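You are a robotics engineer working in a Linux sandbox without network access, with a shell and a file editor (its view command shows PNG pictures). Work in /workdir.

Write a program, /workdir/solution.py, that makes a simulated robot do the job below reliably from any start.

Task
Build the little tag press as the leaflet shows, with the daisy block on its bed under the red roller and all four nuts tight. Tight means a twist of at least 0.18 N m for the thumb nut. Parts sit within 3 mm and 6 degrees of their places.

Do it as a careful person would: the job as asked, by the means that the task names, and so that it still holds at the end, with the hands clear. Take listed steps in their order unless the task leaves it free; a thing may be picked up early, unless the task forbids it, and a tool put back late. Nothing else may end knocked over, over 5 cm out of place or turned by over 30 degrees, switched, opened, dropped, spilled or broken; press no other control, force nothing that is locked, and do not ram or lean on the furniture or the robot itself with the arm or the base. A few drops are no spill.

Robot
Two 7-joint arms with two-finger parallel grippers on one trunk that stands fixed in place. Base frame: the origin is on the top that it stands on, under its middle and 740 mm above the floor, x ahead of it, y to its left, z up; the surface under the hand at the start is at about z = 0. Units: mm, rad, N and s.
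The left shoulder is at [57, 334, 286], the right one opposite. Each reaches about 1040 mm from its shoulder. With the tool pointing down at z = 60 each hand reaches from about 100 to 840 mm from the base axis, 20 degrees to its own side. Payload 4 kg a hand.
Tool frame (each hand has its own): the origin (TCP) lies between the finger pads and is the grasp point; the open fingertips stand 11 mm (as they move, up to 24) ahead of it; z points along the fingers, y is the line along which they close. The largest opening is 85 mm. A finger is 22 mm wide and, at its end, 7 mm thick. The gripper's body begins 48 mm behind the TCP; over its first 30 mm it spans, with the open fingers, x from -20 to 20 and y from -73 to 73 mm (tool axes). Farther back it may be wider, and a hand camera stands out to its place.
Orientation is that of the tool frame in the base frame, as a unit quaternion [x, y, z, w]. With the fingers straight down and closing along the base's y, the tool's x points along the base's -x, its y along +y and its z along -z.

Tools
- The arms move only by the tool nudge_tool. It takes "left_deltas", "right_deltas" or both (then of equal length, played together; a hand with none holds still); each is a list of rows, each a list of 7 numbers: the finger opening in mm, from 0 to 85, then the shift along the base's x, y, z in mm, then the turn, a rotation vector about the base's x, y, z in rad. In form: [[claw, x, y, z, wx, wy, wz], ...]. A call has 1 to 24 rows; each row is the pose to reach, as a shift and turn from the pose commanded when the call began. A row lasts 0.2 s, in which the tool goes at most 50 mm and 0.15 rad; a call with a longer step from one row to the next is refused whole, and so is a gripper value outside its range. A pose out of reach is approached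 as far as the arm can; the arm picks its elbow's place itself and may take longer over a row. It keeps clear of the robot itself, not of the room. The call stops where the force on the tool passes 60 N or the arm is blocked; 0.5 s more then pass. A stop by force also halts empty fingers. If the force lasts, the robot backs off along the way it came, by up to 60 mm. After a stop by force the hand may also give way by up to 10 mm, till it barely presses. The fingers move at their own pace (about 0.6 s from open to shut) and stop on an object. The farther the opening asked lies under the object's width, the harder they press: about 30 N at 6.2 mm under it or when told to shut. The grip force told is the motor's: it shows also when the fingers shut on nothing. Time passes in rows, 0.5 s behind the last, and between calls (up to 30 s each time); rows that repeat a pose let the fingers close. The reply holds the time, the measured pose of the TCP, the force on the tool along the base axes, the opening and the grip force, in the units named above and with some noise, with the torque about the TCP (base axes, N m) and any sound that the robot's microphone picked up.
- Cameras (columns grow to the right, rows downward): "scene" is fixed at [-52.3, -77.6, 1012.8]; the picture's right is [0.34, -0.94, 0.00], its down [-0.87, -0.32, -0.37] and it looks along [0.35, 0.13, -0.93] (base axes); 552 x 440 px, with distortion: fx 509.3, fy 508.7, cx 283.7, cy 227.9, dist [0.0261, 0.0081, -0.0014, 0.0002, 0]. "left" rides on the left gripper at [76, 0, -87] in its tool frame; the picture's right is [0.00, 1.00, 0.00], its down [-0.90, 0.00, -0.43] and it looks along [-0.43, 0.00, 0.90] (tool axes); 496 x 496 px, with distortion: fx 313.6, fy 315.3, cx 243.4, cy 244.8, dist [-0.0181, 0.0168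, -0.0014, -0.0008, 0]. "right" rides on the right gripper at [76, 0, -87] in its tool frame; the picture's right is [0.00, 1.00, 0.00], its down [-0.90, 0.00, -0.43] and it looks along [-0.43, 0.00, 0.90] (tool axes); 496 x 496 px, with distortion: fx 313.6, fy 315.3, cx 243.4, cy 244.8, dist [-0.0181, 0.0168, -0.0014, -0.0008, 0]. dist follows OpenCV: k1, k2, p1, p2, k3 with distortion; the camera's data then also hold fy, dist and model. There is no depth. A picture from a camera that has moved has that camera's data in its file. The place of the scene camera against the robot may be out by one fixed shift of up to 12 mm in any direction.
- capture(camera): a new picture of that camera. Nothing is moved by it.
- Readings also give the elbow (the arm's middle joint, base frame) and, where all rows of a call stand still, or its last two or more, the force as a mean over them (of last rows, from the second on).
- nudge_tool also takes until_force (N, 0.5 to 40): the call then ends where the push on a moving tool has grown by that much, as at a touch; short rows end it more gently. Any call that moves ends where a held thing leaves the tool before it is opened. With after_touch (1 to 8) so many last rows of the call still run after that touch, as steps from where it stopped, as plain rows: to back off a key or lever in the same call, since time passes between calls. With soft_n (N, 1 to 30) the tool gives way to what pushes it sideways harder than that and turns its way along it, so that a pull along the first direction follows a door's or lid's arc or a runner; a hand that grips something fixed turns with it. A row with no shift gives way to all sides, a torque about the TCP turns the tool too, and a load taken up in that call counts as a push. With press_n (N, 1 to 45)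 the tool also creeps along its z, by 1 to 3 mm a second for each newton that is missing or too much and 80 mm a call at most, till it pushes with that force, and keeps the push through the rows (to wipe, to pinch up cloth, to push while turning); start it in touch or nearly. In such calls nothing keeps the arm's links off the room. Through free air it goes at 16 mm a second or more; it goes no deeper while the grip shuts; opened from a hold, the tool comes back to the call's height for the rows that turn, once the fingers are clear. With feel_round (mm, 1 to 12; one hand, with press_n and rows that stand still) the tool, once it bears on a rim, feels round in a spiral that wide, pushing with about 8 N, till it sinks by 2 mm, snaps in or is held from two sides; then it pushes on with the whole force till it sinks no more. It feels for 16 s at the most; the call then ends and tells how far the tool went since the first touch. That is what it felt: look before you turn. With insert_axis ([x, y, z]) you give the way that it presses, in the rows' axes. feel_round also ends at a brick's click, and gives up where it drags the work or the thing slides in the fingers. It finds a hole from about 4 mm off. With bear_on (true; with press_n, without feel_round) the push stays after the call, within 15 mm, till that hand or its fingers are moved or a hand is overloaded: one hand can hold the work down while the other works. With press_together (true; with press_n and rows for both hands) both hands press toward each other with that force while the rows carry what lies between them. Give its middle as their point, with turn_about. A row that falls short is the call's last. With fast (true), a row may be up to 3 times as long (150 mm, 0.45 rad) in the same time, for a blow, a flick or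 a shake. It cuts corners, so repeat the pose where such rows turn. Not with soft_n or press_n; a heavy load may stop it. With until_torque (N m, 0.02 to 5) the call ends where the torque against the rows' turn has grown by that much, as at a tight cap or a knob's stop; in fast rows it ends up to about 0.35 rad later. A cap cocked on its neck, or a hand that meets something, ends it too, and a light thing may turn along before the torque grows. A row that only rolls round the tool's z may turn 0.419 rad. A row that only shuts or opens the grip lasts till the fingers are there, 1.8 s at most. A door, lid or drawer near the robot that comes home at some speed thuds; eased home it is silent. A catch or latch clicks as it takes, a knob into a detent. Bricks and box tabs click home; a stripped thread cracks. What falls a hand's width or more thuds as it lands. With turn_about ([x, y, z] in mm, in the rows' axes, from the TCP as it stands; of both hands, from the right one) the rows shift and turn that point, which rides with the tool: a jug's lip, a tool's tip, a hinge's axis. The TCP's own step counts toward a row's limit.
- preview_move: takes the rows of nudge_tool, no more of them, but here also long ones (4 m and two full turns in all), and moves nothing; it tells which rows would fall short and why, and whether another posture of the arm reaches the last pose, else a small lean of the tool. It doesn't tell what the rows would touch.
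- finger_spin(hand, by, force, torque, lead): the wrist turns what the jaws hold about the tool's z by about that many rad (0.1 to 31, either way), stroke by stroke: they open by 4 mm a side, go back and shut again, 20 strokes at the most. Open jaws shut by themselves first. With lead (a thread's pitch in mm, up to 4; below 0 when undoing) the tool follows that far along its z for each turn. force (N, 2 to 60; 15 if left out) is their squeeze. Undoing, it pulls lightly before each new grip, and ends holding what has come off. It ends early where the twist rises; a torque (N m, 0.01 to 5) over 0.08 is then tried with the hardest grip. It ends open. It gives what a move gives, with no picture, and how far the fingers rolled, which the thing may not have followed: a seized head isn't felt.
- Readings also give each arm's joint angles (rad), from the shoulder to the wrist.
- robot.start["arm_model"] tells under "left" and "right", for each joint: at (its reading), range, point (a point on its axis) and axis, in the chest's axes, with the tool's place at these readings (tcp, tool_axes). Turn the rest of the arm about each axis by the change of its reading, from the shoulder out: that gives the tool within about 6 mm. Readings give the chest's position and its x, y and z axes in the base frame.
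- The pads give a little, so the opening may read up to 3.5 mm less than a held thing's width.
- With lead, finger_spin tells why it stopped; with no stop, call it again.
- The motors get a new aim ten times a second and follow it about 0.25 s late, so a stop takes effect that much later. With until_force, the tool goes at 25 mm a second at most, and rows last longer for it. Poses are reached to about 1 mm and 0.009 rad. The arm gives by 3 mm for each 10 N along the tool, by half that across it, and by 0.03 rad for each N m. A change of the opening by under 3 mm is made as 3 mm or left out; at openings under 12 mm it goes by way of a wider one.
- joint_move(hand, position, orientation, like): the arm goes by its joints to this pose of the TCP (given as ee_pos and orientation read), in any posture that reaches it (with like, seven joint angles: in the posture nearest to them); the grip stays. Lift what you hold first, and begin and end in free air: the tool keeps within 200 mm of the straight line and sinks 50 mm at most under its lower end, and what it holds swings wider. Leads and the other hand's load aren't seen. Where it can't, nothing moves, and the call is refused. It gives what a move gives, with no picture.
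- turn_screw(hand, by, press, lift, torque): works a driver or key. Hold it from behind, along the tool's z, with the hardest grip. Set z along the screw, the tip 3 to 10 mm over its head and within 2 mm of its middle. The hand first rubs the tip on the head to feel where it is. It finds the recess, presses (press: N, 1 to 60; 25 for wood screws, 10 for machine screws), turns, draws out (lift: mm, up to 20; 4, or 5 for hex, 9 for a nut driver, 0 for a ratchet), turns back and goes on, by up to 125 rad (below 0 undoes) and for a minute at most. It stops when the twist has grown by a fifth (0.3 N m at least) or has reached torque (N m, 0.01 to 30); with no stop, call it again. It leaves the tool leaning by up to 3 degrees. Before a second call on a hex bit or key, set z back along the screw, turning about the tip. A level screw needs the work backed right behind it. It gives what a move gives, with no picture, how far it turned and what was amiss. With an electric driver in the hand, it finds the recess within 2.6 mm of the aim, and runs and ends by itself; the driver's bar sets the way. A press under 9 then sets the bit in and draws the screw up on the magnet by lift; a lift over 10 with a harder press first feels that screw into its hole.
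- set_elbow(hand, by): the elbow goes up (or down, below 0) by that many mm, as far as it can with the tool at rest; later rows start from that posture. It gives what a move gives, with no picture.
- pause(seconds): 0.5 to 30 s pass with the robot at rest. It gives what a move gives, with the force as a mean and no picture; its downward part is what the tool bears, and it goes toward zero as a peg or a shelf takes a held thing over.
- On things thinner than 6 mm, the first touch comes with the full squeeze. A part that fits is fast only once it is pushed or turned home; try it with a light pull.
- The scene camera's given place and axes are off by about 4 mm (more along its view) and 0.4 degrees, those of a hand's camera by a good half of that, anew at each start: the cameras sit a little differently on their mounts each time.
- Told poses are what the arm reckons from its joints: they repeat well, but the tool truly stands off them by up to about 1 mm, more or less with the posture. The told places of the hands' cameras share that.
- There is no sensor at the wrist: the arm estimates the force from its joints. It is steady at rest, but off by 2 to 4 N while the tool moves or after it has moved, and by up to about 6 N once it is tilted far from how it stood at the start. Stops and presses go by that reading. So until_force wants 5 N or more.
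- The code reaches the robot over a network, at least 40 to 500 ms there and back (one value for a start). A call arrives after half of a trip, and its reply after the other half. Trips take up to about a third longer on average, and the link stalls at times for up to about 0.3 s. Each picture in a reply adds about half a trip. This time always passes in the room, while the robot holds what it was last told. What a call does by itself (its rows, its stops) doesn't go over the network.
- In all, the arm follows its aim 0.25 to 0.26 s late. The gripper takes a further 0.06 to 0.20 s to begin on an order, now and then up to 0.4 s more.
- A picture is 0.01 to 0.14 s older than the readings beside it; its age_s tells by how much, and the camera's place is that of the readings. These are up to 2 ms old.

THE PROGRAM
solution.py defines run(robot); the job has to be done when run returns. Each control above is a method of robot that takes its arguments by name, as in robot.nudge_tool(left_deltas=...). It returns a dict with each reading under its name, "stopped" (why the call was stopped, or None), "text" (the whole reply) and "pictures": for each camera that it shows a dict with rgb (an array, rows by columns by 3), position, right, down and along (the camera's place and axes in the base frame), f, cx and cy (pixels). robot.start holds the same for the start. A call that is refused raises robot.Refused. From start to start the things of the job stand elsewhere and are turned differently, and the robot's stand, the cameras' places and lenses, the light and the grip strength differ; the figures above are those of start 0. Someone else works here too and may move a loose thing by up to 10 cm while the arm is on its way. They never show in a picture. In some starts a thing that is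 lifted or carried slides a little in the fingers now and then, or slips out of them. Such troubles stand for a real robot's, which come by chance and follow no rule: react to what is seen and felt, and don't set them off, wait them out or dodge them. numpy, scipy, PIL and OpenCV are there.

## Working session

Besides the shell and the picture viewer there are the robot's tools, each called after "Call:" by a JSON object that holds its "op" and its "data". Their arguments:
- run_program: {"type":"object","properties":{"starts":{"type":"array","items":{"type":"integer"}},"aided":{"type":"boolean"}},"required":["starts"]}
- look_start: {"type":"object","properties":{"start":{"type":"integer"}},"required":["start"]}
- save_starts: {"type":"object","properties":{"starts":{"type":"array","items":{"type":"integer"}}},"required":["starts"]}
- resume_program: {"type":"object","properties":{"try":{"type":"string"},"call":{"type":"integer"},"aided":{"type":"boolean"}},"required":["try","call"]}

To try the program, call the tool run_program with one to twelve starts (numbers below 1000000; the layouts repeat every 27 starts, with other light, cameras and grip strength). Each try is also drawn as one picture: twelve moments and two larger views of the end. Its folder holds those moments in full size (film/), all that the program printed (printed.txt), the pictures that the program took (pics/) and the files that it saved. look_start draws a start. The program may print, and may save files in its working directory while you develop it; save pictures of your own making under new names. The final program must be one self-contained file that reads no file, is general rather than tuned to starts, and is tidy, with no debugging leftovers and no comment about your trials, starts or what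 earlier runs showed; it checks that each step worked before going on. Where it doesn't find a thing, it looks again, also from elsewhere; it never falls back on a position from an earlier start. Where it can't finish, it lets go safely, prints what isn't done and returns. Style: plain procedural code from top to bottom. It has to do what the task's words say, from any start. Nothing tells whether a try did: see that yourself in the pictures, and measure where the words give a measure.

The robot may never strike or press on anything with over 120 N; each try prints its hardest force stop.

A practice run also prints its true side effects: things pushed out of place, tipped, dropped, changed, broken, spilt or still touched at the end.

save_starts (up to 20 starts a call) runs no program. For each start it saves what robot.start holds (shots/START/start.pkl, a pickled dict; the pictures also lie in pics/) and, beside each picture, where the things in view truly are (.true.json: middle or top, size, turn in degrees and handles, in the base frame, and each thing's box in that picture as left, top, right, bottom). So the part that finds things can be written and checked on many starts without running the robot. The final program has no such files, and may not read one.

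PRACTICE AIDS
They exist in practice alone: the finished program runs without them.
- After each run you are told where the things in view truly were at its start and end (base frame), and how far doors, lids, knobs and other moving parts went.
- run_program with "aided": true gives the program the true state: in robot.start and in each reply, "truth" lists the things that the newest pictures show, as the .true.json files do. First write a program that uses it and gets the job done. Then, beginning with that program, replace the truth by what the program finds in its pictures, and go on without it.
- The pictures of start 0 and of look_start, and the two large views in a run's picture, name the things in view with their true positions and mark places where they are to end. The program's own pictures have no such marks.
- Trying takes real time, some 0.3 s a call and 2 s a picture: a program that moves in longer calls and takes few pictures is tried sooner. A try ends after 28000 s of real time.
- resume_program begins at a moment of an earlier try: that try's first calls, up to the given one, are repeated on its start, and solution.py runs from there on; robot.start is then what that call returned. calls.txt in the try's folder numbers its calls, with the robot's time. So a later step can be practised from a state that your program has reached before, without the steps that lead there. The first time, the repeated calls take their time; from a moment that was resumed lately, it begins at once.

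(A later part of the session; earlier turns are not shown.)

```bash
cd /workdir; cat src/e_arm.py src/f_room.py
```

```text
# ---------------------------------------------------------------- the arms

UPPER_ARM, FOREARM, WRIST = 420.8, 314.4, 309.5
SIDE = {"left": 1, "right": -1}
SWIVELS = (0.3, 0.0, 0.6, -0.3)


def shoulder(hand):
    point = state["start"]["arm_model"][hand]["point"]
    return np.add(state["start"]["chest position"], (point[0][0], point[0][1], point[1][2]))


def euler_angles(matrices):
    return [np.arctan2(matrices[:, 1, 2], matrices[:, 0, 2]), np.arccos(np.clip(matrices[:, 2, 2], -1, 1)),
            np.arctan2(matrices[:, 2, 1], -matrices[:, 2, 0])]


def swivelled(hand, tools, swivel):
    """For tool poses with the elbow swung outward by swivel: joint angles, elbow, and room to the joints' limits."""
    side, root = SIDE[hand], shoulder(hand)
    lines = tools[:, :3, 3] - WRIST * tools[:, :3, 2] - root
    span = np.linalg.norm(lines, axis=1, keepdims=True)
    length, lines = np.clip(span, 150, UPPER_ARM + FOREARM - 1), unit(lines)
    along = (UPPER_ARM ** 2 - FOREARM ** 2 + length ** 2) / (2 * length)
    upward = unit(UP - lines[:, 2:] * lines)
    outward = np.cos(swivel) * upward + np.sin(swivel) * side * np.cross(upward, lines)
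    upper = (along * lines + np.sqrt(UPPER_ARM ** 2 - along ** 2) * outward) / UPPER_ARM
    lower = (length * lines - UPPER_ARM * upper) / FOREARM
    hinge = unit(np.cross(upper, lower))
    first = euler_angles(np.stack([np.cross(hinge, upper), hinge, upper], 2))
    last = euler_angles(np.stack([np.cross(hinge, lower), hinge, lower], 1) @ tools[:, :3, :3] * (-1, -1, 1))
    bend = np.arccos(np.clip((upper * lower).sum(1), -1, 1))
    joints = np.column_stack([*first, bend, *last]) * (-side, 1, side, 1, side, 1, side)
    low, high = np.transpose(state["start"]["arm_model"][hand]["range"])
    stretch = (UPPER_ARM + FOREARM - 8 - span[:, 0]) / 100
    return joints, root + UPPER_ARM * upper, np.minimum(np.minimum(joints - low, high - joints).min(1), stretch)


def postures(hand, tools):
    """The roomiest posture for each tool pose: joint angles, elbow, and room to the limits (below 0: out of reach).

    A wrist that is straight or bent backward counts as at a limit, since it may flip over there.
    """
    tools = np.reshape(tools, (-1, 4, 4))
    joints, elbows, rooms = map(np.array, zip(*(swivelled(hand, tools, swivel) for swivel in SWIVELS)))
    best = np.minimum(rooms, 0.25).argmax(0), np.arange(len(tools))
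    bent = joints[1, :, 5] * np.sin(np.maximum(np.abs(joints[1, :, 4]), PI / 2))
    return joints[best], elbows[best], np.min([rooms[best], rooms[1] + 0.2, bent - 0.06], axis=0)


def command(name, **arguments):
    reply = getattr(state["robot"], name)(**arguments)
    if "left_ee_pos" in reply:
        state["reply"] = reply
        if state["load"] and ("left the tool" in str(reply["stopped"]) or reading(state["hand"], "opening") < 8):
            raise Slipped
    return reply


def reading(hand, name):
    return state["reply"][f"{hand}_{name}"]


def tool_pose(hand):
    return pose(reading(hand, "ee_pos"), Rotation.from_quat(reading(hand, "orientation")).as_rotvec())


def look(hand):
    picture = command("capture", camera=hand)["pictures"][hand]
    return {**hand_view(picture, reading(hand, "ee_pos"), reading(hand, "opening"), state["mount"][hand]), "hand": hand}


def swing_to(hand, tool):
    """Goes by the joints to a pose high in free air. Tells whether the tool came there."""
    try:
        command("joint_move", hand=hand, position=tool[:3, 3].tolist(), like=postures(hand, tool)[0][0].tolist(),
                orientation=Rotation.from_matrix(tool[:3, :3]).as_quat().tolist())
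    except state["robot"].Refused:
        return False
    return distance(tool_pose(hand), tool) < 15


def between(start, end, parts):
    """Poses at these parts of the straight way from start to end."""
    turn, shift, attitude = turn_between(start, end), end[:3, 3] - start[:3, 3], pose(-start[:3, 3]) @ start
    return [pose(start[:3, 3] + shift * part, turn * part) @ attitude for part in parts]


def as_rows(start, poses, claw):
    return [[float(claw), *(goal[:3, 3] - start[:3, 3]).tolist(), *turn_between(start, goal).tolist()] for goal in poses]


def in_steps(poses, step, turn):
    """Evenly spaced poses along these corners, at most step mm and turn rad apart."""
    spans = [max(distance(a, b) / step, np.linalg.norm(turn_between(a, b)) / turn, 1e-6) for a, b in zip(poses, poses[1:])]
    marks = np.interp(np.linspace(0, sum(spans), int(sum(spans)) + 2)[1:], np.cumsum([0, *spans]), range(len(poses)))
    legs = np.minimum(marks.astype(int), len(spans) - 1)
    return [between(poses[leg], poses[leg + 1], [mark - leg])[0] for leg, mark in zip(legs, marks)]


def move(hand, goals, step=40.0, **options):
    """Goes through these poses in straight lines. Tells whether the tool came to the last one."""
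    poses = [tool_pose(hand)]
    poses += in_steps([*poses, *goals], step, 0.125)
    while len(poses) > 1:
        count = 1 + sum(1 for _ in itertools.takewhile(
            lambda tool: np.linalg.norm(turn_between(poses[0], tool)) < 0.9, poses[2:24]))
        rows = as_rows(poses[0], poses[1:count + 1] + [poses[count]], state["claw"][hand])
        reply = command("nudge_tool", **{hand + "_deltas": rows}, **options)
        poses = poses[count:]
        off = inverse(poses[0]) @ tool_pose(hand)
        if reply["stopped"] or distance(off, pose()) > 5 or np.linalg.norm(turn_between(off, pose())) > 0.06:
            note("move ends", extras(reply), vec(off))  #DEV
            return False
        if not options and step > 30:
            raise_elbow(hand)
    return True


def raise_elbow(hand, allowed=35):
    """Brings the elbow, which sinks as the tool turns, back to its planned height. Tells whether it had sunk."""
    sunk = postures(hand, tool_pose(hand))[1][0, 2] - reading(hand, "elbow")[2]
    if sunk > allowed:
        before = tool_pose(hand), np.array(reading(hand, "elbow")), state["reply"]["t"]  #DEV
        command("set_elbow", hand=hand, by=float(sunk))
        note("elbow up", sunk, np.array(reading(hand, "elbow")) - before[1], vec(inverse(before[0]) @ tool_pose(hand)), state["reply"]["t"] - before[2])  #DEV
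    return sunk > allowed


def wrist_flipped(hand):
    return reading(hand, "joint angles")[5] < -0.25


def set_claw(hand, opening):
    state["claw"][hand] = float(np.clip(opening, 0, 85))
    command("nudge_tool", **{hand + "_deltas": [[state["claw"][hand], 0, 0, 0, 0, 0, 0]]})
    return reading(hand, "opening")


# ---------------------------------------------------------------- keeping clear of things

# The hand behind its fingers, as boxes in the tool frame (x, y and z ranges), mirrored in y.
HAND_BOXES = [((-41, 41), (0, 41), (-160, -72)), ((-58, 0), (0, 23), (-123, -82)), ((0, 103), (0, 19), (-118, -80)),
              ((0, 88), (0, 48), (-181, -132)), ((-49, 49), (0, 49), (-350, -160))]
LINK_RADIUS = 52

# The columns under the shoulders, as spheres, with the margin that the robot keeps from them for open fingers.
COLUMNS = np.array([(60, a * 330, z, 59) for a in BOTH for z in range(0, 330, 20)], float)


def place_of(part):
    return part["pose"] if part["seat"] is None else state["press"] @ part["seat"]


def press_things(but=None):
    built = [part for part in state["parts"] if part["seat"] is not None and part is not but]
    return [(MODELS["base"], state["press"])] + [(MODELS[part["kind"]], place_of(part)) for part in built]


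def loose_things(but=None):
    loose = [part for part in state["parts"] if part["seat"] is None and part["pose"] is not None and part is not but]
    return [(MODELS[part["kind"]], part["pose"]) for part in loose]


def loose_heights(places):
    """How high loose parts may reach under a hand at these places.

    A part may have been shifted since it was seen, and one that isn't found yet may stand anywhere.
    """
    held, heights = state["plan"]["part"] if state["load"] else None, np.full(len(places), 30.0)
    for part in state["parts"]:
        if part["seat"] is None and part is not held:
            corners = apply(pose() if part["pose"] is None else part["pose"], MODELS[part["kind"]]["corners"])
            near = cKDTree(corners[:, :2]).query(places[:, :2])[0] < (np.inf if part["pose"] is None else 190)
            heights = np.maximum(heights, near * corners[:, 2].max())
    return heights


def known_things(but=None):
    return press_things(but) + loose_things(but) + state["fixed"]


def parked(hand):
    return pointing_down(250, SIDE[hand] * 600, 430, SIDE[hand] * 3.6)


def obstacles(hand, things):
    """Spheres (x, y, z, radius) that cover these things and the other arm, which is parked while this one moves."""
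    other = HANDS[hand == "left"]
    tool = parked(other)
    joints = [shoulder(other), postures(other, tool)[1][0], apply(tool, (0, 0, -WRIST)), apply(tool, (0, 0, -60))]
    arm = np.vstack([np.linspace(start, end, 10) for start, end in zip(joints, joints[1:])])
    points = np.vstack([state["fence"], *(apply(frame, shape["cloud"]) for shape, frame in things)])
    spheres = np.vstack([np.c_[points, np.full(len(points), 0.5)], np.c_[arm, np.repeat((60, 60, 105), 10)]])
    return spheres, cKDTree(points)


def around(room, point, reach):
    """The spheres of a room that may lie within reach of a point."""
    spheres, tree = room
    return np.vstack([spheres[tree.query_ball_point(point, reach, return_sorted=False)], spheres[tree.n:]])


@functools.cache
def hand_boxes(opening):
    inner, tip = opening / 2, fingertip(opening)
    boxes = np.array([((-11, 11), (inner, inner + 7.5), (tip - 38, tip)),
                      ((-14, 14), (inner, inner + 21), (tip - 55, tip - 22)),
                      ((-21, 21), (0, min(74, inner + 48)), (-100, tip - 52)), *HAND_BOXES])
    return boxes.mean(2), (boxes[..., 1] - boxes[..., 0]) / 2


def box_gap(points, radii, middles, halves):
    """How near these spheres come to these boxes."""
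    outside = np.maximum(np.abs(points[:, None] - middles) - halves, 0)
    return (np.sqrt((outside ** 2).sum(2)) - radii[:, None]).min(initial=30.0)


def hand_gap(tool, spheres, boxes):
    local = (spheres[:, :3] - tool[:3, 3]) @ tool[:3, :3]
    local[:, 1] = np.abs(local[:, 1])
    near = np.all(np.abs(local - (20, 0, -160)) < (110, 105, 220) + spheres[:, 3:], axis=1)
    return box_gap(local[near], spheres[near, 3], *boxes)


def lowest(tools, opening):
    """The height of the hand's lowest corner, for each tool pose."""
    middles, halves = hand_boxes(opening)
    slopes = tools[..., 2, :3]
    corners = slopes[..., [0, 2]] @ middles[:, [0, 2]].T - np.abs(slopes[..., 1:2]) * middles[:, 1] - np.abs(slopes) @ halves.T
    return tools[..., 2, 3] + corners.min(-1)


def part_gap(kind, frame, room):
    shape = MODELS[kind]
    spheres = around(room, apply(frame, shape["middle"]), shape["radius"] + 30)
    local = (spheres[:, :3] - frame[:3, 3]) @ frame[:3, :3]
    return box_gap(local, spheres[:, 3], shape["middle"][None], shape["half"][None])


def clearance(hand, tool, elbow, opening, room, load=None):
    """How near the hand, the forearm and a load (its kind, and its pose in the tool frame) come to anything."""
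    root, wrist = shoulder(hand), apply(tool, (0, 0, -WRIST))
    upper_arm = [[*(root + part * (elbow - root)), LINK_RADIUS] for part in (0.2, 0.4, 0.6)]
    spheres = np.vstack([around(room, apply(tool, (0, 0, -160)), 225), upper_arm])
    gripper = [half[:3] for half in hand_boxes(85)]
    gap = min(hand_gap(tool, spheres, hand_boxes(opening)), hand_gap(tool, COLUMNS, gripper))
    spheres = around(room, (elbow + wrist) / 2, 200)
    along = np.clip((spheres[:, :3] - elbow) @ (wrist - elbow) / FOREARM ** 2, 0, 1)[:, None]
    apart = np.linalg.norm(spheres[:, :3] - elbow - along * (wrist - elbow), axis=1) - spheres[:, 3] - LINK_RADIUS
    return min(gap, apart.min(), part_gap(load[0], tool @ load[1], room) if load else gap)


def underside(tools, opening, load):
    """The height of the lowest point of the hand and its load."""
    heights = lowest(tools, opening)
    if load is None:
        return heights
    corners = apply(load[1], MODELS[load[0]]["corners"])
    return np.minimum(heights, tools[..., 2, 3] + (tools[..., 2, :3] @ corners.T).min(-1))


def way_grid(hand, start, goal):
    """Tool poses by progress, height and sidestep: the tool circles its shoulder and turns as its wrist allows."""
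    root, ends = shoulder(hand)[:2], (start, goal)
    offsets = np.array([end[:2, 3] for end in ends]) - root
    radii, bearings = np.linalg.norm(offsets, axis=1), np.arctan2(offsets[:, 1], offsets[:, 0])
    tilts = [Rotation.align_vectors([end[:3, 2]], [-UP])[0] for end in ends]
    yaws = [yaw_of(tilt.inv().as_matrix() @ end[:3, :3]) for tilt, end in zip(tilts, ends)]
    roll = postures(hand, goal)[0][0, 6] - reading(hand, "joint angles")[6]
    expected = bearings[1] - bearings[0] - SIDE[hand] * roll
    turn = expected + wrap(yaws[1] - yaws[0] - expected)
    length = np.hypot(radii[1] - radii[0], radii.max() * (bearings[1] - bearings[0]))
    parts = np.linspace(0, 1, 3 + int(max(length / 25, abs(turn) / 0.18, (tilts[0].inv() * tilts[1]).magnitude() / 0.08)))
    leans = np.outer(1 - parts, tilts[0].as_rotvec()) + np.outer(parts, tilts[1].as_rotvec())
    headings = Rotation.from_rotvec(np.outer(yaws[0] + parts * turn, UP)) * Rotation.from_rotvec((PI, 0, 0))
    grid = np.tile(np.eye(4), (len(parts), len(WAY_HEIGHTS), len(WAY_SIDES), 1, 1))
    grid[..., :3, :3] = (Rotation.from_rotvec(leans) * headings).as_matrix()[:, None, None]
    radius = np.interp(parts, (0, 1), radii)[:, None, None] + WAY_SIDES
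    bearing = np.interp(parts, (0, 1), bearings)[:, None, None]
    grid[..., 0, 3], grid[..., 1, 3] = root[0] + radius * np.cos(bearing), root[1] + radius * np.sin(bearing)
    grid[..., 2, 3] = WAY_HEIGHTS[:, None]
    return grid


def find_way(hand, start, goal, opening, load=None):
    """A clear way between two tool poses, or None. A load is carried low, and away from the table's edge."""
    room, grid = obstacles(hand, known_things()), way_grid(hand, start, goal)
    shape, grid = grid.shape[:3], grid.reshape(-1, 4, 4)
    first, last = (np.ravel_multi_index((step, np.abs(WAY_HEIGHTS - end[2, 3]).argmin(), np.abs(WAY_SIDES).argmin()), shape)
                   for step, end in ((0, start), (shape[0] - 1, goal)))
    grid[first], grid[last] = start, goal
    joints, elbows, slack = postures(hand, grid)
    heights = underside(grid, opening, load)
    low = heights < 14 + loose_heights(grid[:, :3, 3])
    edgy = np.maximum(1 - state["inland"][cell_of(grid[:, :3, 3])] / 200, 0)
    tolls = 1 + heights * (0.01 + 0.04 * edgy if load else 0.0025) + 20 * np.maximum(0.25 - slack, 0)
    usable = (slack > min(0.05, slack[first], slack[last]) - 0.01) & (heights > min(8, heights[first] - 1))
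    nodes, links = np.indices(shape).reshape(3, -1).T, []
    for shift in itertools.product((0, 1), (-1, 0, 1), (-1, 0, 1)):
        source = np.flatnonzero(usable & np.all((nodes + shift >= 0) & (nodes + shift < shape), axis=1))
        target = np.ravel_multi_index((nodes[source] + shift).T, shape)
        too_low = (low[source] | low[target]) & bool(shift[0] or shift[2])
        allowed = usable[target] & (np.abs(joints[source, 6] - joints[target, 6]) < 4)
        links.append(np.array([np.linalg.norm(shift) * (tolls[target] + 12 * too_low), source, target])[:, allowed])
    lengths, source, target = np.hstack(links)
    graph = csr_matrix((lengths, (source.astype(int), target.astype(int))), (len(grid), len(grid)))
    to_go = dijkstra(graph.T, indices=last)
    gap_at = functools.cache(lambda node: clearance(hand, grid[node], elbows[node], opening, room, load))
    for margin in (22, 10, 3):
        needed = np.min([gap_at(end) - 1 + margin / 220 * np.linalg.norm(grid[:, :3, 3] - grid[end, :3, 3], axis=1)
                         for end in (first, last)], axis=0).clip(0, margin)
        nodes = cheapest_nodes(graph, to_go, first, last, lambda node: gap_at(node) > needed[node])
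        if nodes:
            return list(grid[nodes])
    return None


def cheapest_nodes(graph, to_go, first, last, is_clear):
    """An A* search that tests a node for room only when it comes to it."""
    queue, came_from, tried = [(0.0, 0.0, first, None)], {}, set()
    while queue and last not in came_from:
        _, cost, node, previous = heapq.heappop(queue)
        if node in tried or np.isinf(to_go[node]):
            continue
        tried.add(node)
        if node in (first, last) or is_clear(node):
            came_from[node] = previous
            span = slice(graph.indptr[node], graph.indptr[node + 1])
            for new, length in zip(graph.indices[span].tolist(), graph.data[span].tolist()):
                if new not in tried:
                    heapq.heappush(queue, (cost + length + 1.4 * to_go[new], cost + length, new, node))
    nodes = [last] if last in came_from else []
    while nodes and nodes[-1] != first:
        nodes.append(came_from[nodes[-1]])
    return nodes[::-1]


WAY_HEIGHTS = np.arange(30.0, 500, 22)
WAY_SIDES = np.arange(-250.0, 301, 25)
```

```bash
cd /workdir; cat src/g_grips.py
```

```text
# ---------------------------------------------------------------- choosing grips

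X, Y = np.eye(3)[:2]

# The leaflet's steps: the kind of part and its seats in the base plate's frame.
STEPS = [
    ("frame", [flat(0, b * STUD[1], 0, 17) for b in BOTH]),
    ("steel", [flat(0, 0, PI / 2, 37)]),
    ("bed", [flat(0, 0, 0, 52)]),
    ("daisy", [flat(0, 0, 0, 62)]),
    ("bearing", [flat(0, b * STUD[1], 0, 47) for b in BOTH]),
    ("rubber", [flat(0, 0, PI / 2, 96)]),
    ("pressure", [flat(0, b * STUD[1], 0, 97.5) for b in BOTH]),
    ("bar", [flat(0, b * STUD[1], 0, 117) for b in BOTH]),
    ("nut", [flat(a * STUD[0], b * STUD[1], 0, 127) for a, b in ((1, 1), (-1, -1), (1, -1), (-1, 1))]),
]

# The height of a part's origin at which it begins to engage with the press.
ENTRY = {"frame": 138, "steel": 123, "bed": 60, "daisy": 66, "bearing": 117, "rubber": 123, "pressure": 117,
         "bar": 138, "nut": 138}

# Grips from above that leave the fingers room on the press: closing line, width, where the fingertips are,
# how far above its seat the part has to be let go, and a cost for a weak hold.
SEAT_GRIPS = {
    "frame": [(X, 74, (0, 0, 75), 0, 0)], "steel": [(Y, 29, (0, 0, -10), 0, 0)], "rubber": [(Y, 32, (0, 0, -10), 0, 0)],
    "bed": [*((Y, 56, (a * 66, 0, 1.5), 5, 0) for a in BOTH), *((Y, 56, (a * 81, 0, 1.5), 0, 9) for a in BOTH),
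            (X, 57, (0, 0, 10.7), 0, 14)],
    "daisy": [(X, 50, (0, 0, 6), 0, 0)], "bearing": [(Y, 22, (0, 0, 36), 0, 0)],
    "pressure": [(Y, 22, (0, 0, 10.5), 3.5, 0)], "bar": [(Y, 16, (0, 0, 2), 0, 0)],
    "nut": [(X, 26, (0, 0, 4), 5, 0)],
}

# Pinches that serve from any side, to fetch a part or to stand it up: closing line, width and the point held.
PINCHES = {
    "frame": [*((X, 74, (0, 0, z)) for z in (48, 62, 80)), (Y, 16, (24, 0, 85)), (Y, 16, (-24, 0, 85))],
    "steel": [(Y, 29, (0, 0, 0))], "rubber": [(Y, 32, (0, 0, 0))],
    "bed": [(Y, 56, (x, 0, 5)) for x in (0, -30, 30)], "daisy": [(X, 50, (0, 0, 8)), (Y, 38, (0, 0, 8))],
    "bearing": [(Y, 22, (0, 0, 28)), (X, 30, (0, 0, 28))], "pressure": [(Y, 22, (0, 0, 10)), (X, 30, (0, 0, 10))],
    "bar": [(X, 74, (0, 0, 5)), *((Y, 16, (x, 0, 5)) for x in (0, -18, 18))],
    "nut": [(X, 26, (0, 0, 10))],
}

# The sides on which a part can lie, besides its foot.
SIDES_DOWN = {"frame": [(0, 1, 0.06), X], "steel": [], "rubber": [], "bed": [UP, X], "daisy": [UP, X, Y],
              "bearing": [Y, X, UP], "pressure": [Y, X, UP], "bar": [Y], "nut": [UP, Y]}

# The height of a roller's axis on the wooden rest.
ON_REST = {"steel": 21, "rubber": 21.7}

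BACK_OFF = 70
RELAY_COST = 25


def resting_poses(kind):
    turns = [pose(turn=Rotation.align_vectors([-UP], [down])[0].as_rotvec()) for down in (-UP, *SIDES_DOWN[kind])]
    return [raised(turn, -apply(turn, MODELS[kind]["corners"])[:, 2].min()) for turn in turns]


def likely_poses(kind, place=None):
    """A part's resting poses on the table and on the rollers' rest; near the press also on its plate and its bed."""
    levels = [0]
    if place is not None and np.all(np.abs(apply(inverse(state["press"]), place)[:2]) < (120, 90)):
        levels += [16] + [62] * any(shape is MODELS["bed"] for shape, _ in press_things())
    rests = [raised(rest, level) for level in levels for rest in resting_poses(kind)]
    return rests + [pose(ON_REST[kind] * UP)] if kind in ON_REST else rests


def brought_to_rest(kind, frame):
    """A fitted pose without the turns that a symmetric part can't show, and exactly at rest where it nearly is."""
    shape, turn = MODELS[kind], frame[:3, :3]
    if kind in ON_REST:
        side = unit(np.cross(UP, turn[:, 0]))
        turn = np.column_stack([turn[:, 0], side, np.cross(turn[:, 0], side)])
    elif kind == "nut":
        side = unit(np.cross(UP, turn[:, 2] + 1e-6 * X))
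        turn = np.column_stack([side, np.cross(turn[:, 2], side), turn[:, 2]])
    elif kind == "bar" and turn[2, 2] < 0:
        turn = turn * (1, -1, -1)
    if max(turn[2, :2], key=abs) > 0:
        turn = turn * (-1, -1, 1)
    middle = apply(frame, shape["middle"])
    frame = pose(middle, Rotation.from_matrix(turn).as_rotvec()) @ pose(-shape["middle"])
    for rest in likely_poses(kind, middle):
        height = apply(rest, shape["middle"])[2]
        if turn[2] @ rest[2, :3] > np.cos(min(0.14, 3 / shape["radius"])) and abs(middle[2] - height) < 3:
            return pose((*middle[:2], height), np.cross(turn @ rest[2, :3], UP)) @ pose(-middle) @ frame
    return frame


def stands_upright(part):
    """Whether a part stands as it is to sit in the press."""
    return part["pose"][2, 2] > np.cos(0.03)


def grip_pose(closing, approach, width, tips):
    result = pose(tips - fingertip(width) * approach)
    result[:3, :3] = np.column_stack([np.cross(closing, approach), closing, approach])
    return result


def bite(skin, grip, width):
    """How far within the pads' borders they bear on a part, given as points of its surface."""
    local = apply(inverse(grip), skin)
    inside = np.minimum(11 - np.abs(local[:, 0]), fingertip(width) - local[:, 2])
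    widest = np.abs(local[:, 1]) > np.abs(local[inside > 0, 1]).max(initial=width / 2 - 0.5) - 0.3
    return inside[widest].max(initial=0) if np.abs(local[inside > 0, 1]).max(initial=0) < width / 2 + 1 else 0


def pinches(kind):
    """The pinches that hold a part well and keep the hand clear of it, as (tool pose, width, cost).

    A slanting pinch on a small part may also reach as far into its corner as both sides allow.
    """
    shape, rows = MODELS[kind], []
    angles = np.radians(np.add.outer((0, 90, 180, 270), (0, 10, 20, 35, 45, 55, 70, 80))).ravel()
    body, skin = np.pad(shape["cloud"], ((0, 0), (0, 1))), surface(shape["solids"], 1.5)
    for (closing, width, point), a, angle in itertools.product(PINCHES[kind], BOTH, angles):
        approach = apply(pose(turn=closing * angle), -UP)
        reaches = [point + depth * approach for depth in (-4, -1, 2, 5, 10)]
        if shape["radius"] < 25 and np.abs(approach).max() < 0.9:
            corner = shape["half"] - 1.3 - 11 * np.abs(np.cross(closing, approach))
            reaches.append(shape["middle"] + np.sign(approach.round(3)) * corner)
        for tips in reaches:
            grip = grip_pose(a * closing, approach, width, tips)
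            held = bite(skin, grip, width)
            if held > 2 and hand_gap(grip, body, [half[2:] for half in hand_boxes(width)]) > 4:
                shallow = 0.7 * max(0, 7 - (tips - point) @ approach) + 2 * max(0, 4.5 - held)
                rows.append((grip, width, 3 + shallow + 0.12 * np.linalg.norm(point - shape["middle"])))
    return rows


@functools.cache
def grips(kind):
    """All grips on a kind of part: tool poses in its frame, widths, costs, and letting-go heights (-1: no seat grip)."""
    rows = [(grip_pose(a * closing, -UP, width, np.array(tips)), width, cost, above)
            for closing, width, tips, above, cost in SEAT_GRIPS[kind] for a in BOTH]
    rows += [(*pinch, -1) for pinch in pinches(kind)]
    turns = [flat(0, 0, k * PI / 6) for k in range(6 if kind == "nut" else 1)]
    return [np.array(column) for column in zip(*((turn @ grip, *rest) for turn in turns for grip, *rest in rows))]


def backed_off(tool, length=BACK_OFF):
    return tool @ pose((0, 0, -length))


def open_width(width):
    return min(85, width + 13)


def strain(hand, *tools):
    """A cost for how near these poses bring the arm to its limits; infinite where one is out of reach."""
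    slack = np.min([postures(hand, each)[2] for each in tools], axis=0)
    return np.where(slack > 0.04, 30 * np.maximum(0.3 - slack, 0) + 2 * np.maximum(0.6 - slack, 0), np.inf)


def reach_costs(kind, place):
    """For each hand and grip, the cost of using it on a part at this place, not counting things in the way."""
    poses, widths, base_costs, _ = grips(kind)
    tools, costs = place @ poses, np.full((len(HANDS), len(poses)), np.inf)
    tilt = np.arccos(np.clip(-tools[:, 2, 2], -1, 1))
    usable = (tilt < 1.03) & (np.abs(tools[:, 2, 1]) < 0.45)
    for width in np.unique(widths):
        usable[widths == width] &= lowest(tools[widths == width], width) > 0.9
    for row, hand in enumerate(HANDS if usable.any() else ()):
        some = tools[usable]
        costs[row, usable] = (base_costs + 5 * tilt)[usable] + strain(hand, some, backed_off(some), raised(some, 40))
    return costs


def grip_gap(hand, tool, width, room):
    """The least clearance of the hand on its way in to a grip and up from it."""
    tools = np.array([*(backed_off(tool, length) for length in (0, 15, 40, BACK_OFF)), tool, raised(tool, 30)])
    gaps = []
    for each, elbow, opening in zip(tools, postures(hand, tools)[1], [open_width(width)] * 4 + [width] * 2):
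        gaps.append(clearance(hand, each, elbow, opening, room))
        if gaps[-1] < 0.3:
            break
    return min(gaps)


def seat_choices(hand, kind, seat, in_hand):
    """The equal ways round in which a held part can go into its seat, as (cost, seat), the best first."""
    turns = 12 if kind == "nut" else 2
    seats = np.array([seat @ flat(0, 0, 2 * PI * k / turns) for k in range(turns)])
    tools = state["press"] @ seats @ inverse(in_hand)
    costs = strain(hand, tools, raised(tools, max(ENTRY[kind], 130) + 30 - seat[2, 3]))
    room = obstacles(hand, state["fixed"])
    gaps = np.array([clearance(hand, tool, elbow, 85, room) for tool, elbow in zip(tools, postures(hand, tools)[1])])
    costs += np.where(gaps > 8, 0.2 * np.maximum(30 - gaps, 0), np.inf)
    return [(costs[k], seats[k]) for k in np.argsort(costs) if np.isfinite(costs[k])]


def relay_places(part, place, away_from=None):
    """Poses on a few bare spots of the table, well apart, in which a part can be set down."""
    shape = MODELS[part["kind"]]
    points = np.vstack([apply(frame, thing["cloud"])[:, :2] for thing, frame in known_things(part)])
    free = np.minimum(state["bare"], cKDTree(points).query(GROUND[..., :2], distance_upper_bound=100)[0])
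    spots = GROUND[::4, ::4][free[::4, ::4] > 20]
    stands = [flat(0, 0, yaw) @ pose(-apply(rest, shape["middle"]) * (1, 1, 0)) @ rest for yaw in np.arange(12) * PI / 6
              for rest in resting_poses(part["kind"]) if rest[2, 2] > place[2, 2] - 0.97]
    footprints = [np.unique(np.round(apply(stand, shape["cloud"]) * (0.1, 0.1, 0)), axis=0) * 10 for stand in stands]
    rooms = np.array([free[cell_of(spots[:, None] + footprint)].min(1) for footprint in footprints])
    costs = np.linalg.norm(spots - state["press"][:3, 3], axis=1) + 0.5 * np.linalg.norm(spots - place[:3, 3], axis=1)
    costs += 4 * np.maximum(200 - spots[:, 0], 0) - 5 * np.minimum(rooms, 70).mean(0)
    costs[rooms.max(0) < 15] = np.inf
    if away_from is not None:
        costs[np.linalg.norm(spots - away_from, axis=1) < 170] = np.inf
    left, right = (np.maximum(np.abs(np.linalg.norm((spots - shoulder(hand))[:, :2], axis=1) - 470) - 170, 0)
                   for hand in HANDS)
    places = []
    for awkward in (left + right, left, left + right, right) * 3:
        k = np.argmin(costs + 4 * awkward)
        if np.isfinite(costs[k]):
            places += [pose(spots[k]) @ stand for stand, room in zip(stands, rooms[:, k]) if room >= 15]
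            costs[np.linalg.norm(spots - spots[k], axis=1) < 80] = np.inf
    return places


def cheapest_chain(costs, seat_costs, direct):
    """The cheapest way from place 0 to the seat, as its cost and its (place, grip) pairs.

    costs holds, for each place, the cost of each grip there; seat_costs that of seating with each grip.
    Unless direct, the part is set down at least once.
    """
    value = seat_costs
    for _ in range(4):
        to_go = (costs + value).min(1) + RELAY_COST
        to_go[0] = np.inf
        by_table = (costs + to_go[:, None]).min(0)
        value = np.minimum(seat_costs, by_table)
    totals = costs[0] + (value if direct else by_table)
    chain = [(0, totals.argmin())]
    while len(chain) < 12:
        grip = chain[-1][1]
        if seat_costs[grip] <= by_table[grip] and (direct or len(chain) > 1):
            break
        place = (costs[:, grip] + to_go).argmin()
        chain += [(place, grip), (place, (costs[place] + value).argmin())]
    return totals.min(), chain


def finished_press():
    return [(MODELS[kind], state["press"] @ seat) for kind, seats in STEPS for seat in seats]


def seating_costs(kind, seat):
    """For each hand and grip, the cost of putting a part into this seat with it. With no seat, any grip will do."""
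    poses, _, _, heights = grips(kind)
    if seat is None:
        return np.zeros(len(HANDS) * len(poses))
    return np.array([min([cost for cost, _ in seat_choices(hand, kind, seat, inverse(grip))], default=np.inf)
                     if height >= 0 else np.inf for hand in HANDS for grip, height in zip(poses, heights)])


def plan_grip(part, seat, relays=(), direct=True, in_the_way=()):
    """How best to take a part and, where it can't go straight to its seat, at which relay to set it down. Or None."""
    kind = part["kind"]
    poses, widths, _, heights = grips(kind)
    places = [part["pose"], *relays]
    rooms = [{hand: obstacles(hand, [*known_things(part), *more]) for hand in HANDS} for more in (in_the_way, finished_press())]
    seat_costs = seating_costs(kind, seat)
    costs = np.array([reach_costs(kind, place).ravel() for place in places])
    checked = np.zeros(costs.shape, bool)
    for hand, tool in part["failed"]:
        alike = np.linalg.norm(((places[0] @ poses - tool) * (60, 60, 60, 0.3))[:, :3], axis=(1, 2)) < 12
        costs[0].reshape(len(HANDS), -1)[HANDS.index(hand), alike] += 12
    while True:
        total, chain = cheapest_chain(costs, seat_costs, direct)
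        unchecked = [link for link in chain if not checked[link]]
        if np.isinf(total) or not unchecked:
            break
        if len(places) > 1 and not checked[0].any():
            unchecked = [(0, grip) for grip in np.flatnonzero(np.isfinite(costs[0]))]
        for place, grip in unchecked:
            hand, k = HANDS[grip // len(poses)], grip % len(poses)
            gap = grip_gap(hand, places[place] @ poses[k], widths[k], rooms[min(place, 1)][hand])
            costs[place, grip] += 0.8 * max(12 - gap, 0) if gap > (5 if place else 0.3) else np.inf
            costs[place, grip] += 1.5 * (place == 0 and hand != state["hand"])
            checked[place, grip] = True
    if np.isinf(total):
        return None
    row, k = divmod(chain[0][1], len(poses))
    return {"cost": total, "part": part, "from": places[0], "relay": places[chain[1][0]] if len(chain) > 1 else None,
            "hand": HANDS[row], "grip": poses[k], "width": widths[k], "let go": heights[k]}


def crowding(points, room, reach):
    """How far, on average, things come within reach of these points."""
    return np.maximum(reach - room[1].query(points, distance_upper_bound=reach)[0], 0).mean()


def plan_slide(part):
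    """How shut fingers can slide a part to where there is more room: a hand, its pose on the part and a shift."""
    shape, rooms = MODELS[part["kind"]], {hand: obstacles(hand, known_things(part)) for hand in HANDS}
    cloud, middle = apply(part["pose"], shape["cloud"]), apply(part["pose"], shape["middle"])
    top = cloud[np.linalg.norm(cloud - middle - 100 * UP, axis=1).argmin()]
    above = middle + np.outer((20, 60, 100, 140), UP)
    shifts = [shift for length in (35, 70) for shift in length * lifted(circle(16), 2, 0) if on_table(middle + 2 * shift)]
    shifts.sort(key=lambda shift: crowding(above + shift, rooms["left"], 150) + 150 * max(
        crowding(cloud + share * shift + 6 * UP, rooms["left"], 6) for share in (0.25, 0.5, 0.75, 1)))
    turns = [pointing_down(*top, yaw) @ pose(turn=lean * Y)
             for lean, yaw in itertools.product((0, -0.2, 0.2), np.arange(24) * PI / 12)]
    for shift in shifts[:8]:
        choices = []
        for hand, tool in itertools.product(HANDS, backed_off(np.array(turns), fingertip(0))):
            tools = np.array([tool, *(pose(share * shift) @ backed_off(tool, length)
                                      for share in (0, 0.5, 1) for length in (8, BACK_OFF))])
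            if np.isfinite(cost := strain(hand, tools).max()):
                gap = min(clearance(hand, each, elbow, 0, rooms[hand])
                          for each, elbow in zip(tools, postures(hand, tools)[1]))
                choices += [(cost - min(gap, 15) + 40 * tool[2, 2], hand, tool, shift)] * int(gap > 2)
        if choices:
            return min(choices, key=lambda choice: choice[0])[1:]
    return None
```

```bash
cd /workdir; cat src/h_search.py
```

```text
# ---------------------------------------------------------------- getting about and looking round

KIT = {"frame": 2, "rubber": 1, "steel": 1, "bed": 1, "daisy": 1, "bearing": 2, "nut": 4, "pressure": 2, "bar": 2}
LOOKOUTS = [[(330, 120, 430, 3.14), (520, 60, 400, -0.2), (600, 330, 380, 0.1), (330, 400, 430, 0.2)],
            [(230, 60, 430, 2.6), (430, 190, 430, 1.0), (640, 200, 400, -0.3), (420, 480, 430, 1.6)]]
FURNITURE_HEIGHT = 320
ALOFT = 410
LEVEL_STARTS = [flat(x, y, yaw) for x, y, yaw in itertools.product((0, -3.5, 3.5), (0, -3.5, 3.5), (0, -0.04, 0.04))]


def load_pose():
    return tool_pose(state["hand"]) @ state["load"][1]


def follow(hand, goal):
    start = tool_pose(hand)
    if np.linalg.norm((goal - start)[:2, 3]) < 12 and np.linalg.norm(turn_between(start, goal)) < 0.25:
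        return move(hand, [goal])
    opening = round(reading(hand, "opening") if state["load"] else state["claw"][hand])
    way = find_way(hand, start, goal, opening, state["load"])
    note("way", hand, way and len(way), way and max(tool[2, 3] for tool in way))  #DEV
    return way is not None and move(hand, way[1:])


def aloft(hand, tool):
    """An easy pose high above this one."""
    root = shoulder(hand)[:2]
    offset = tool[:2, 3] - root
    upright = Rotation.align_vectors([-UP], [tool[:3, 2]])[0].as_matrix() @ tool[:3, :3]
    place = root + unit(offset) * np.clip(np.linalg.norm(offset), 300, 560)
    return pointing_down(*place, ALOFT, yaw_of(upright) + PI)


def rise(hand):
    """Takes a hand up into free air, straight up where no planned way leads there. Tells whether it is high enough."""
    if wrist_flipped(hand) or not follow(hand, aloft(hand, tool_pose(hand))):
        move(hand, [raised(tool_pose(hand), max(0, ALOFT - tool_pose(hand)[2, 3]))], until_force=20)
        if 200 < tool_pose(hand)[2, 3] < ALOFT - 50:
            swing_to(hand, aloft(hand, tool_pose(hand)))
    return tool_pose(hand)[2, 3] > ALOFT - 50


def travel(hand, goal):
    """Takes a hand, and what it holds, to a pose by a clear way. Tells whether it came there."""
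    if hand != state["hand"]:
        if not travel(state["hand"], parked(state["hand"])):
            raise Unfinished("one arm can't make way for the other")
        state["hand"] = hand
    raise_elbow(hand)
    for _ in range(3):
        before = state["reply"]
        if not wrist_flipped(hand) and follow(hand, goal):
            return True
        if state["reply"] is not before and state["reply"]["stopped"]:
            return False
        if wrist_flipped(hand) or not raise_elbow(hand, 8):
            break
    note("by the joints", reading(hand, "joint angles"))  #DEV
    return rise(hand) and swing_to(hand, aloft(hand, goal)) and follow(hand, goal)


def scenery(but=None):
    """The known things that can hide others from a camera: the press first, the load last."""
    held = [(MODELS[state["load"][0]], load_pose())] if state["load"] else []
    return press_things(but) + loose_things(but) + state["fixed"][:1] + held


def viewpoints(point, away, seen_from):
    """Hands and tool poses whose camera looks at a point from that far, the best first."""
    choices = []
    for hand in [state["hand"]] if state["load"] else HANDS:
        room = obstacles(hand, known_things())
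        for yaw, lean in itertools.product(np.arange(12) * PI / 6, (0, -0.3, 0.3)):
            tool = pointing_down(0, 0, 0, yaw) @ pose(turn=(0, lean, 0))
            eye = point - away * tool[:3, :3] @ unit(MOUNT[:3, 2] - 0.12 * MOUNT[:3, 1])
            tool[:3, 3] = eye - tool[:3, :3] @ MOUNT[:3, 3]
            cost = strain(hand, tool)[0] + 4 * (hand != state["hand"]) + 3 * abs(lean)
            cost += np.linalg.norm(turn_between(tool_pose(hand), tool))
            cost += sum(12 * max(0, 1 - np.linalg.norm(eye - other) / (0.7 * away)) for other in seen_from)
            if np.isfinite(cost) and clearance(hand, tool, postures(hand, tool)[1][0], 85, room, state["load"]) > 20:
                choices.append((cost + 6 * hidden(point[None] + 15 * UP, eye, scenery())[0], hand, tool))
    return [choice[1:] for choice in sorted(choices, key=lambda choice: choice[0])]


def look_at(point, away, count, earlier=()):
    """Pictures of a place, each from a side that the others don't show."""
    views = []
    for _ in range(count):
        seen_from = [view["camera"][:3, 3] for view in [*earlier, *views]]
        for hand, tool in viewpoints(np.array(point, float), away, seen_from)[:3]:
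            if not state["load"]:
                state["claw"][hand] = 85
            if travel(hand, tool):
                views.append(look(hand))
                break
    return views


def survey(places):
    """Pictures of the whole table from both hands, which begin high up and end parked."""
    views = []
    for hand in HANDS[::-1]:
        lookouts = [pointing_down(x, SIDE[hand] * y, z, SIDE[hand] * yaw) for x, y, z, yaw in places]
        views += [look(hand) for tool in [*lookouts, parked(hand)] if swing_to(hand, tool)]
        if distance(tool_pose(hand), parked(hand)) > 15:
            raise Unfinished("an arm can't be parked")
    return views


def mount_cameras(views):
    """Measures how each camera sits on its hand, and corrects these views by it."""
    for hand in HANDS:
        own = [view for view in views if view["hand"] == hand]
        mounts = [mount for mount, _ in sorted(map(calibrate, own), key=lambda entry: -entry[1])[:3]]
        state["mount"][hand] = min(mounts, key=lambda mount: sum(distance(mount, other) for other in mounts))
        note("mount", hand, [mount[:3, 3].round(2).tolist() for mount in mounts])  #DEV
        for view in own:
            view["camera"] = view["tool"] @ state["mount"][hand]


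def margins(mask):
    """How far each place of the ground map lies within this mask."""
    return CELL * cv2.distanceTransform(np.pad(np.uint8(mask), 1), cv2.DIST_L2, 5)[1:-1, 1:-1]


def map_table(views):
    """Notes how far each place lies within the table's outline. Returns where the table shows bare."""
    bare = cv2.morphologyEx(np.uint8(seen_through(views, GROUND) > 0), cv2.MORPH_OPEN, np.ones((5, 5), np.uint8))
    _, labels, boxes, _ = cv2.connectedComponentsWithStats(bare)
    outline = np.zeros_like(bare)
    cv2.fillConvexPoly(outline, cv2.convexHull(cv2.findNonZero(np.uint8(labels == 1 + boxes[1:, 4].argmax()))), 1)
    state["inland"] = margins(outline)
    return bare > 0


def fence_off(leaflet):
    """Points that stand for any furniture round the table, but for the side that the leaflet is read from."""
    places = GROUND[::5, ::5].reshape(-1, 3)
    inside = GROUND[state["inland"] > 0]
    beyond, nearest = cKDTree(inside).query(places)
    outside = (beyond > 25) & (unit(places - inside[nearest]) @ leaflet[:3, 0] > -0.85)
    walls = [places[outside & (beyond < 60)] + height * UP for height in range(0, FURNITURE_HEIGHT, 25)]
    return np.vstack([*walls, places[outside] + FURNITURE_HEIGHT * UP])


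def on_table(place):
    return -170 < place[0] < 1000 and abs(place[1]) < 720 and state["inland"][cell_of(place)] > 0


def before_leaflet(place):
    ahead, aside, _ = apply(inverse(state["fixed"][0][1]), place)
    return on_table(place) and (ahead < 0 or ahead < 260 and abs(aside) > 210)


def sightings_by_shape(views, kind, rests):
    """The clear sightings of a kind among all that isn't known yet, for when the light has changed its colour."""
    found = best_sightings([{**view, "any colour": True} for view in views], kind, rests, known_things(), before_leaflet)
    return [frame for merit, frame in found if merit > 1.3 * SURE]


def find_kit(views):
    """Finds the base, the leaflet and the parts, and notes how much bare table there is round each place."""
    bare = map_table(views)
    bases = best_sightings(views, "base", [pose()], wanted=on_table)
    if not bases:
        raise Unfinished("the base isn't to be seen")
    state["press"] = bases[0][1]
    leaflet = find_leaflet(views, state["press"])
    state["fence"] = fence_off(leaflet)
    state["fixed"] = [(MODELS["leaflet"], leaflet), (MODELS["stand"], pose()), (MODELS["easels"], leaflet)]
    for kind, count in KIT.items():
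        found = best_sightings(views, kind, [pose((0, 0, ON_REST.get(kind, 0)))], scenery(), before_leaflet)
        note("found", kind, [(round(merit, 2), vec(frame)[[0, 1, 5]].round().tolist()) for merit, frame in found[:count + 1]])  #DEV
        places = [frame for merit, frame in found if merit > 0.7 * SURE][:count]
        state["parts"] += [{"kind": kind, "pose": frame, "seat": None, "failed": []}
                           for frame in places + [None] * (count - len(places))]
    rollers = [part["pose"] for part in state["parts"] if part["kind"] in ON_REST and part["pose"] is not None]
    if len(rollers) == 2 and distance(*rollers) < 80:
        state["fixed"].append((MODELS["rest"], flat(*np.mean(rollers, 0)[:2, 3], yaw_of(rollers[0]))))
    for part in state["parts"]:
        if part["pose"] is None:
            upright = [pose((0, 0, ON_REST.get(part["kind"], 0)))]
            part["pose"] = next(iter(sightings_by_shape(views, part["kind"], upright)), None)
            note("by shape", part["kind"], part["pose"] is not None and vec(part["pose"]))  #DEV
    for shape, frame in loose_things():
        bare |= np.linalg.norm(GROUND[..., :2] - frame[:2, 3], axis=2) < shape["radius"] + 15
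    bare &= apply(inverse(leaflet), GROUND)[..., 0] < 200
    state["bare"] = margins(bare)


def first_look():
    for hand in HANDS:
        move(hand, [raised(tool_pose(hand), 400 - tool_pose(hand)[2, 3])])
    if not swing_to("left", parked("left")):
        raise Unfinished("an arm can't be parked")
    views = survey(LOOKOUTS[0])
    mount_cameras(views)
    find_kit(views)
    if not measure_press(look_at(state["press"][:3, 3], 280, 1)):
        find_press()


def confirm(view, part):
    """Measures a loose part again. Tells whether the picture shows it where it was thought to be."""
    kind, others = part["kind"], scenery(part)
    colours = colour_map(view, kind)
    guesses = [part["pose"], slide_onto_colour(view, colours, kind, part["pose"])[1]]
    frame, share = max((settle(view, kind, guess, others, 3) for guess in guesses), key=lambda entry: entry[1])
    middle = pose(apply(frame, MODELS[kind]["middle"]), yaw_of(frame) * UP)
    guesses = [middle @ start @ inverse(middle) @ frame for start in LEVEL_STARTS]
    frame, share = max((settle(view, kind, guess, others, 1.5) for guess in guesses), key=lambda entry: entry[1])
    frame, share = settle(view, kind, frame, others, 1.5)
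    match = colour_match(view, colours, kind, frame)
    note("confirm", kind, vec(inverse(part["pose"]) @ frame), share, match)  #DEV
    keep("confirm", view, [(kind, frame)])  #DEV
    if share + 0.3 * match < 0.52:
        return False
    part["pose"] = frame
    return True


def things_near(point, reach):
    return [(shape, frame) for shape, frame in known_things()
            if shape is not MODELS["easels"] and np.linalg.norm(apply(frame, shape["cloud"]) - point, axis=1).min() < reach]


def identify(views, kind, place, guesses):
    """The pose of a part that these close pictures show near a place, lying in any way, or None."""
    others, middle = things_near(place, 170), MODELS[kind]["middle"]
    rests = likely_poses(kind, place)
    resting = best_sightings(views, kind, rests, scenery(), lambda spot: np.linalg.norm(spot - place) < 80)
    guesses = [frame @ pose(middle, flip * X) @ pose(-middle)
               for frame in [*guesses, *(frame for _, frame in resting[:3])] for flip in (0, PI)]
    volume, corner, clumps = coloured_places(views, kind, place, 112, others)
    for clump in sorted(clumps[:4], key=lambda clump: np.linalg.norm(clump - place))[:2]:
        guesses += poses_in_volume(volume, corner, kind, clump)
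    twins = [apply(frame, middle) for shape, frame in others if shape is MODELS[kind]]
    frames = [brought_to_rest(kind, fit_freely(views, kind, frame, others)) for frame in guesses]
    rated = [(*evidence(views, kind, frame, others), frame) for frame in frames
             if all(np.linalg.norm(apply(frame, middle) - twin) > 12 for twin in twins)]
    rated.sort(key=lambda entry: -entry[0])
    note("identify", kind, len(guesses), [(round(e), round(c, 2), vec(frame).round().tolist()) for e, c, frame in rated[:3]])  #DEV
    for view in views: keep("identify", view, [(kind, rated[0][2])] if rated else [])  #DEV
    return next((frame for _, certainty, frame in rated if certainty > 0.55), None)


def widening_search(near, views):
    """Adds pictures to views step by step: round a place, of the table, of the press, of the table from elsewhere.

    After each step it yields the place that was looked at, or None for the table.
    """
    for away, count in [(300, 2), (420, 3)] * (near is not None):
        views += look_at((*near[:2], 20), away, count, views)
        yield near
    for lookouts in LOOKOUTS[::-1]:
        state["claw"].update(left=85, right=85)
        views += survey(lookouts) if travel(state["hand"], parked(state["hand"])) else []
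        yield None
        views += look_at(raised(state["press"], 20)[:3, 3], 330, 3, views)
        yield state["press"][:3, 3]


def leads(views, kind, centre, guesses):
    """Yields the places where these pictures suggest a part, the likeliest first, each with poses to try there."""
    middle, rests = MODELS[kind]["middle"], likely_poses(kind, centre)
    found = best_sightings(views, kind, rests, scenery(), before_leaflet)[:2]
    note("hunt", kind, len(views), [(round(merit, 2), vec(frame).round().tolist()) for merit, frame in found])  #DEV
    for frame in [*(frame for merit, frame in found if merit > 1.5 * SURE), *guesses]:
        yield apply(frame, middle), []
    if centre is not None:
        clumps = coloured_places(views, kind, centre, 220, things_near(centre, 330))[2]
        note("clumps", np.array(clumps[:3]).tolist())  #DEV
        for clump in list(filter(before_leaflet, clumps))[:2]:
            yield clump, []
    for frame in (frame for merit, frame in found if merit > 0.5 * SURE):
        yield apply(frame, middle), []
    for frame in sightings_by_shape(views, kind, rests)[:2]:
        note("by shape", vec(frame))  #DEV
        yield apply(frame, middle), [frame]


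def hunt(part, near=None, guesses=()):
    """Looks for a part that isn't where it was, going close to each place where the pictures suggest it."""
    kind, views, checked = part["kind"], [], []
    part["pose"] = None
    for centre in widening_search(near, views):
        for place, hints in leads(views, kind, centre, guesses):
            if all(np.linalg.norm(place - other) > 35 for other in checked):
                checked.append(place)
                close = look_at(place, 220, 3)
                close += look_at(place, 340, 3 - len(close), close)
                close += [view for view in views if well_shown(view, kind, pose(place))][:3 - len(close)]
                if close and np.linalg.norm((place - state["press"][:3, 3])[:2]) < 130:
                    measure_press(close)
                    hints += [state["press"] @ seat for seat in dict(STEPS)[kind]]
                part["pose"] = identify(close, kind, place, [*guesses, *hints]) if close else None
                if part["pose"] is not None:
                    part["failed"] = []
                    return
    raise Unfinished(f"a {NAMES[kind]} can't be found")


def measure_press(views):
    """Measures the press again. Tells whether the pictures show it about where it was thought to be."""
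    things, spread = press_things(), (3, 3, 0.1, 1e-4, 1e-4, 0.03)
    share, motion = best_fit(views, things, LEVEL_STARTS, spread, state["press"], scenery()[len(things):], 0.6)
    frame = motion @ state["press"]
    note("press", vec(inverse(state["press"]) @ frame), share)  #DEV
    keep("press", views[0], [("base", frame)])  #DEV
    if share > 0.4:
        state["press"] = flat(*frame[:2, 3], yaw_of(frame))
    return share > 0.4


def find_press():
    """Looks for the press where it isn't found in its place."""
    views, old = [], state["press"]
    for _ in range(3):
        views += look_at(old[:3, 3], 400, 1, views)
        for _, frame in best_sightings(views, "base", [pose()], wanted=before_leaflet)[:3]:
            state["press"] = frame if abs(wrap(yaw_of(frame) - yaw_of(old))) < PI / 2 else frame @ flat(0, 0, PI)
            if measure_press(views[-1:]):
                return
        state["press"] = old
    raise Unfinished("the press can't be found")
```

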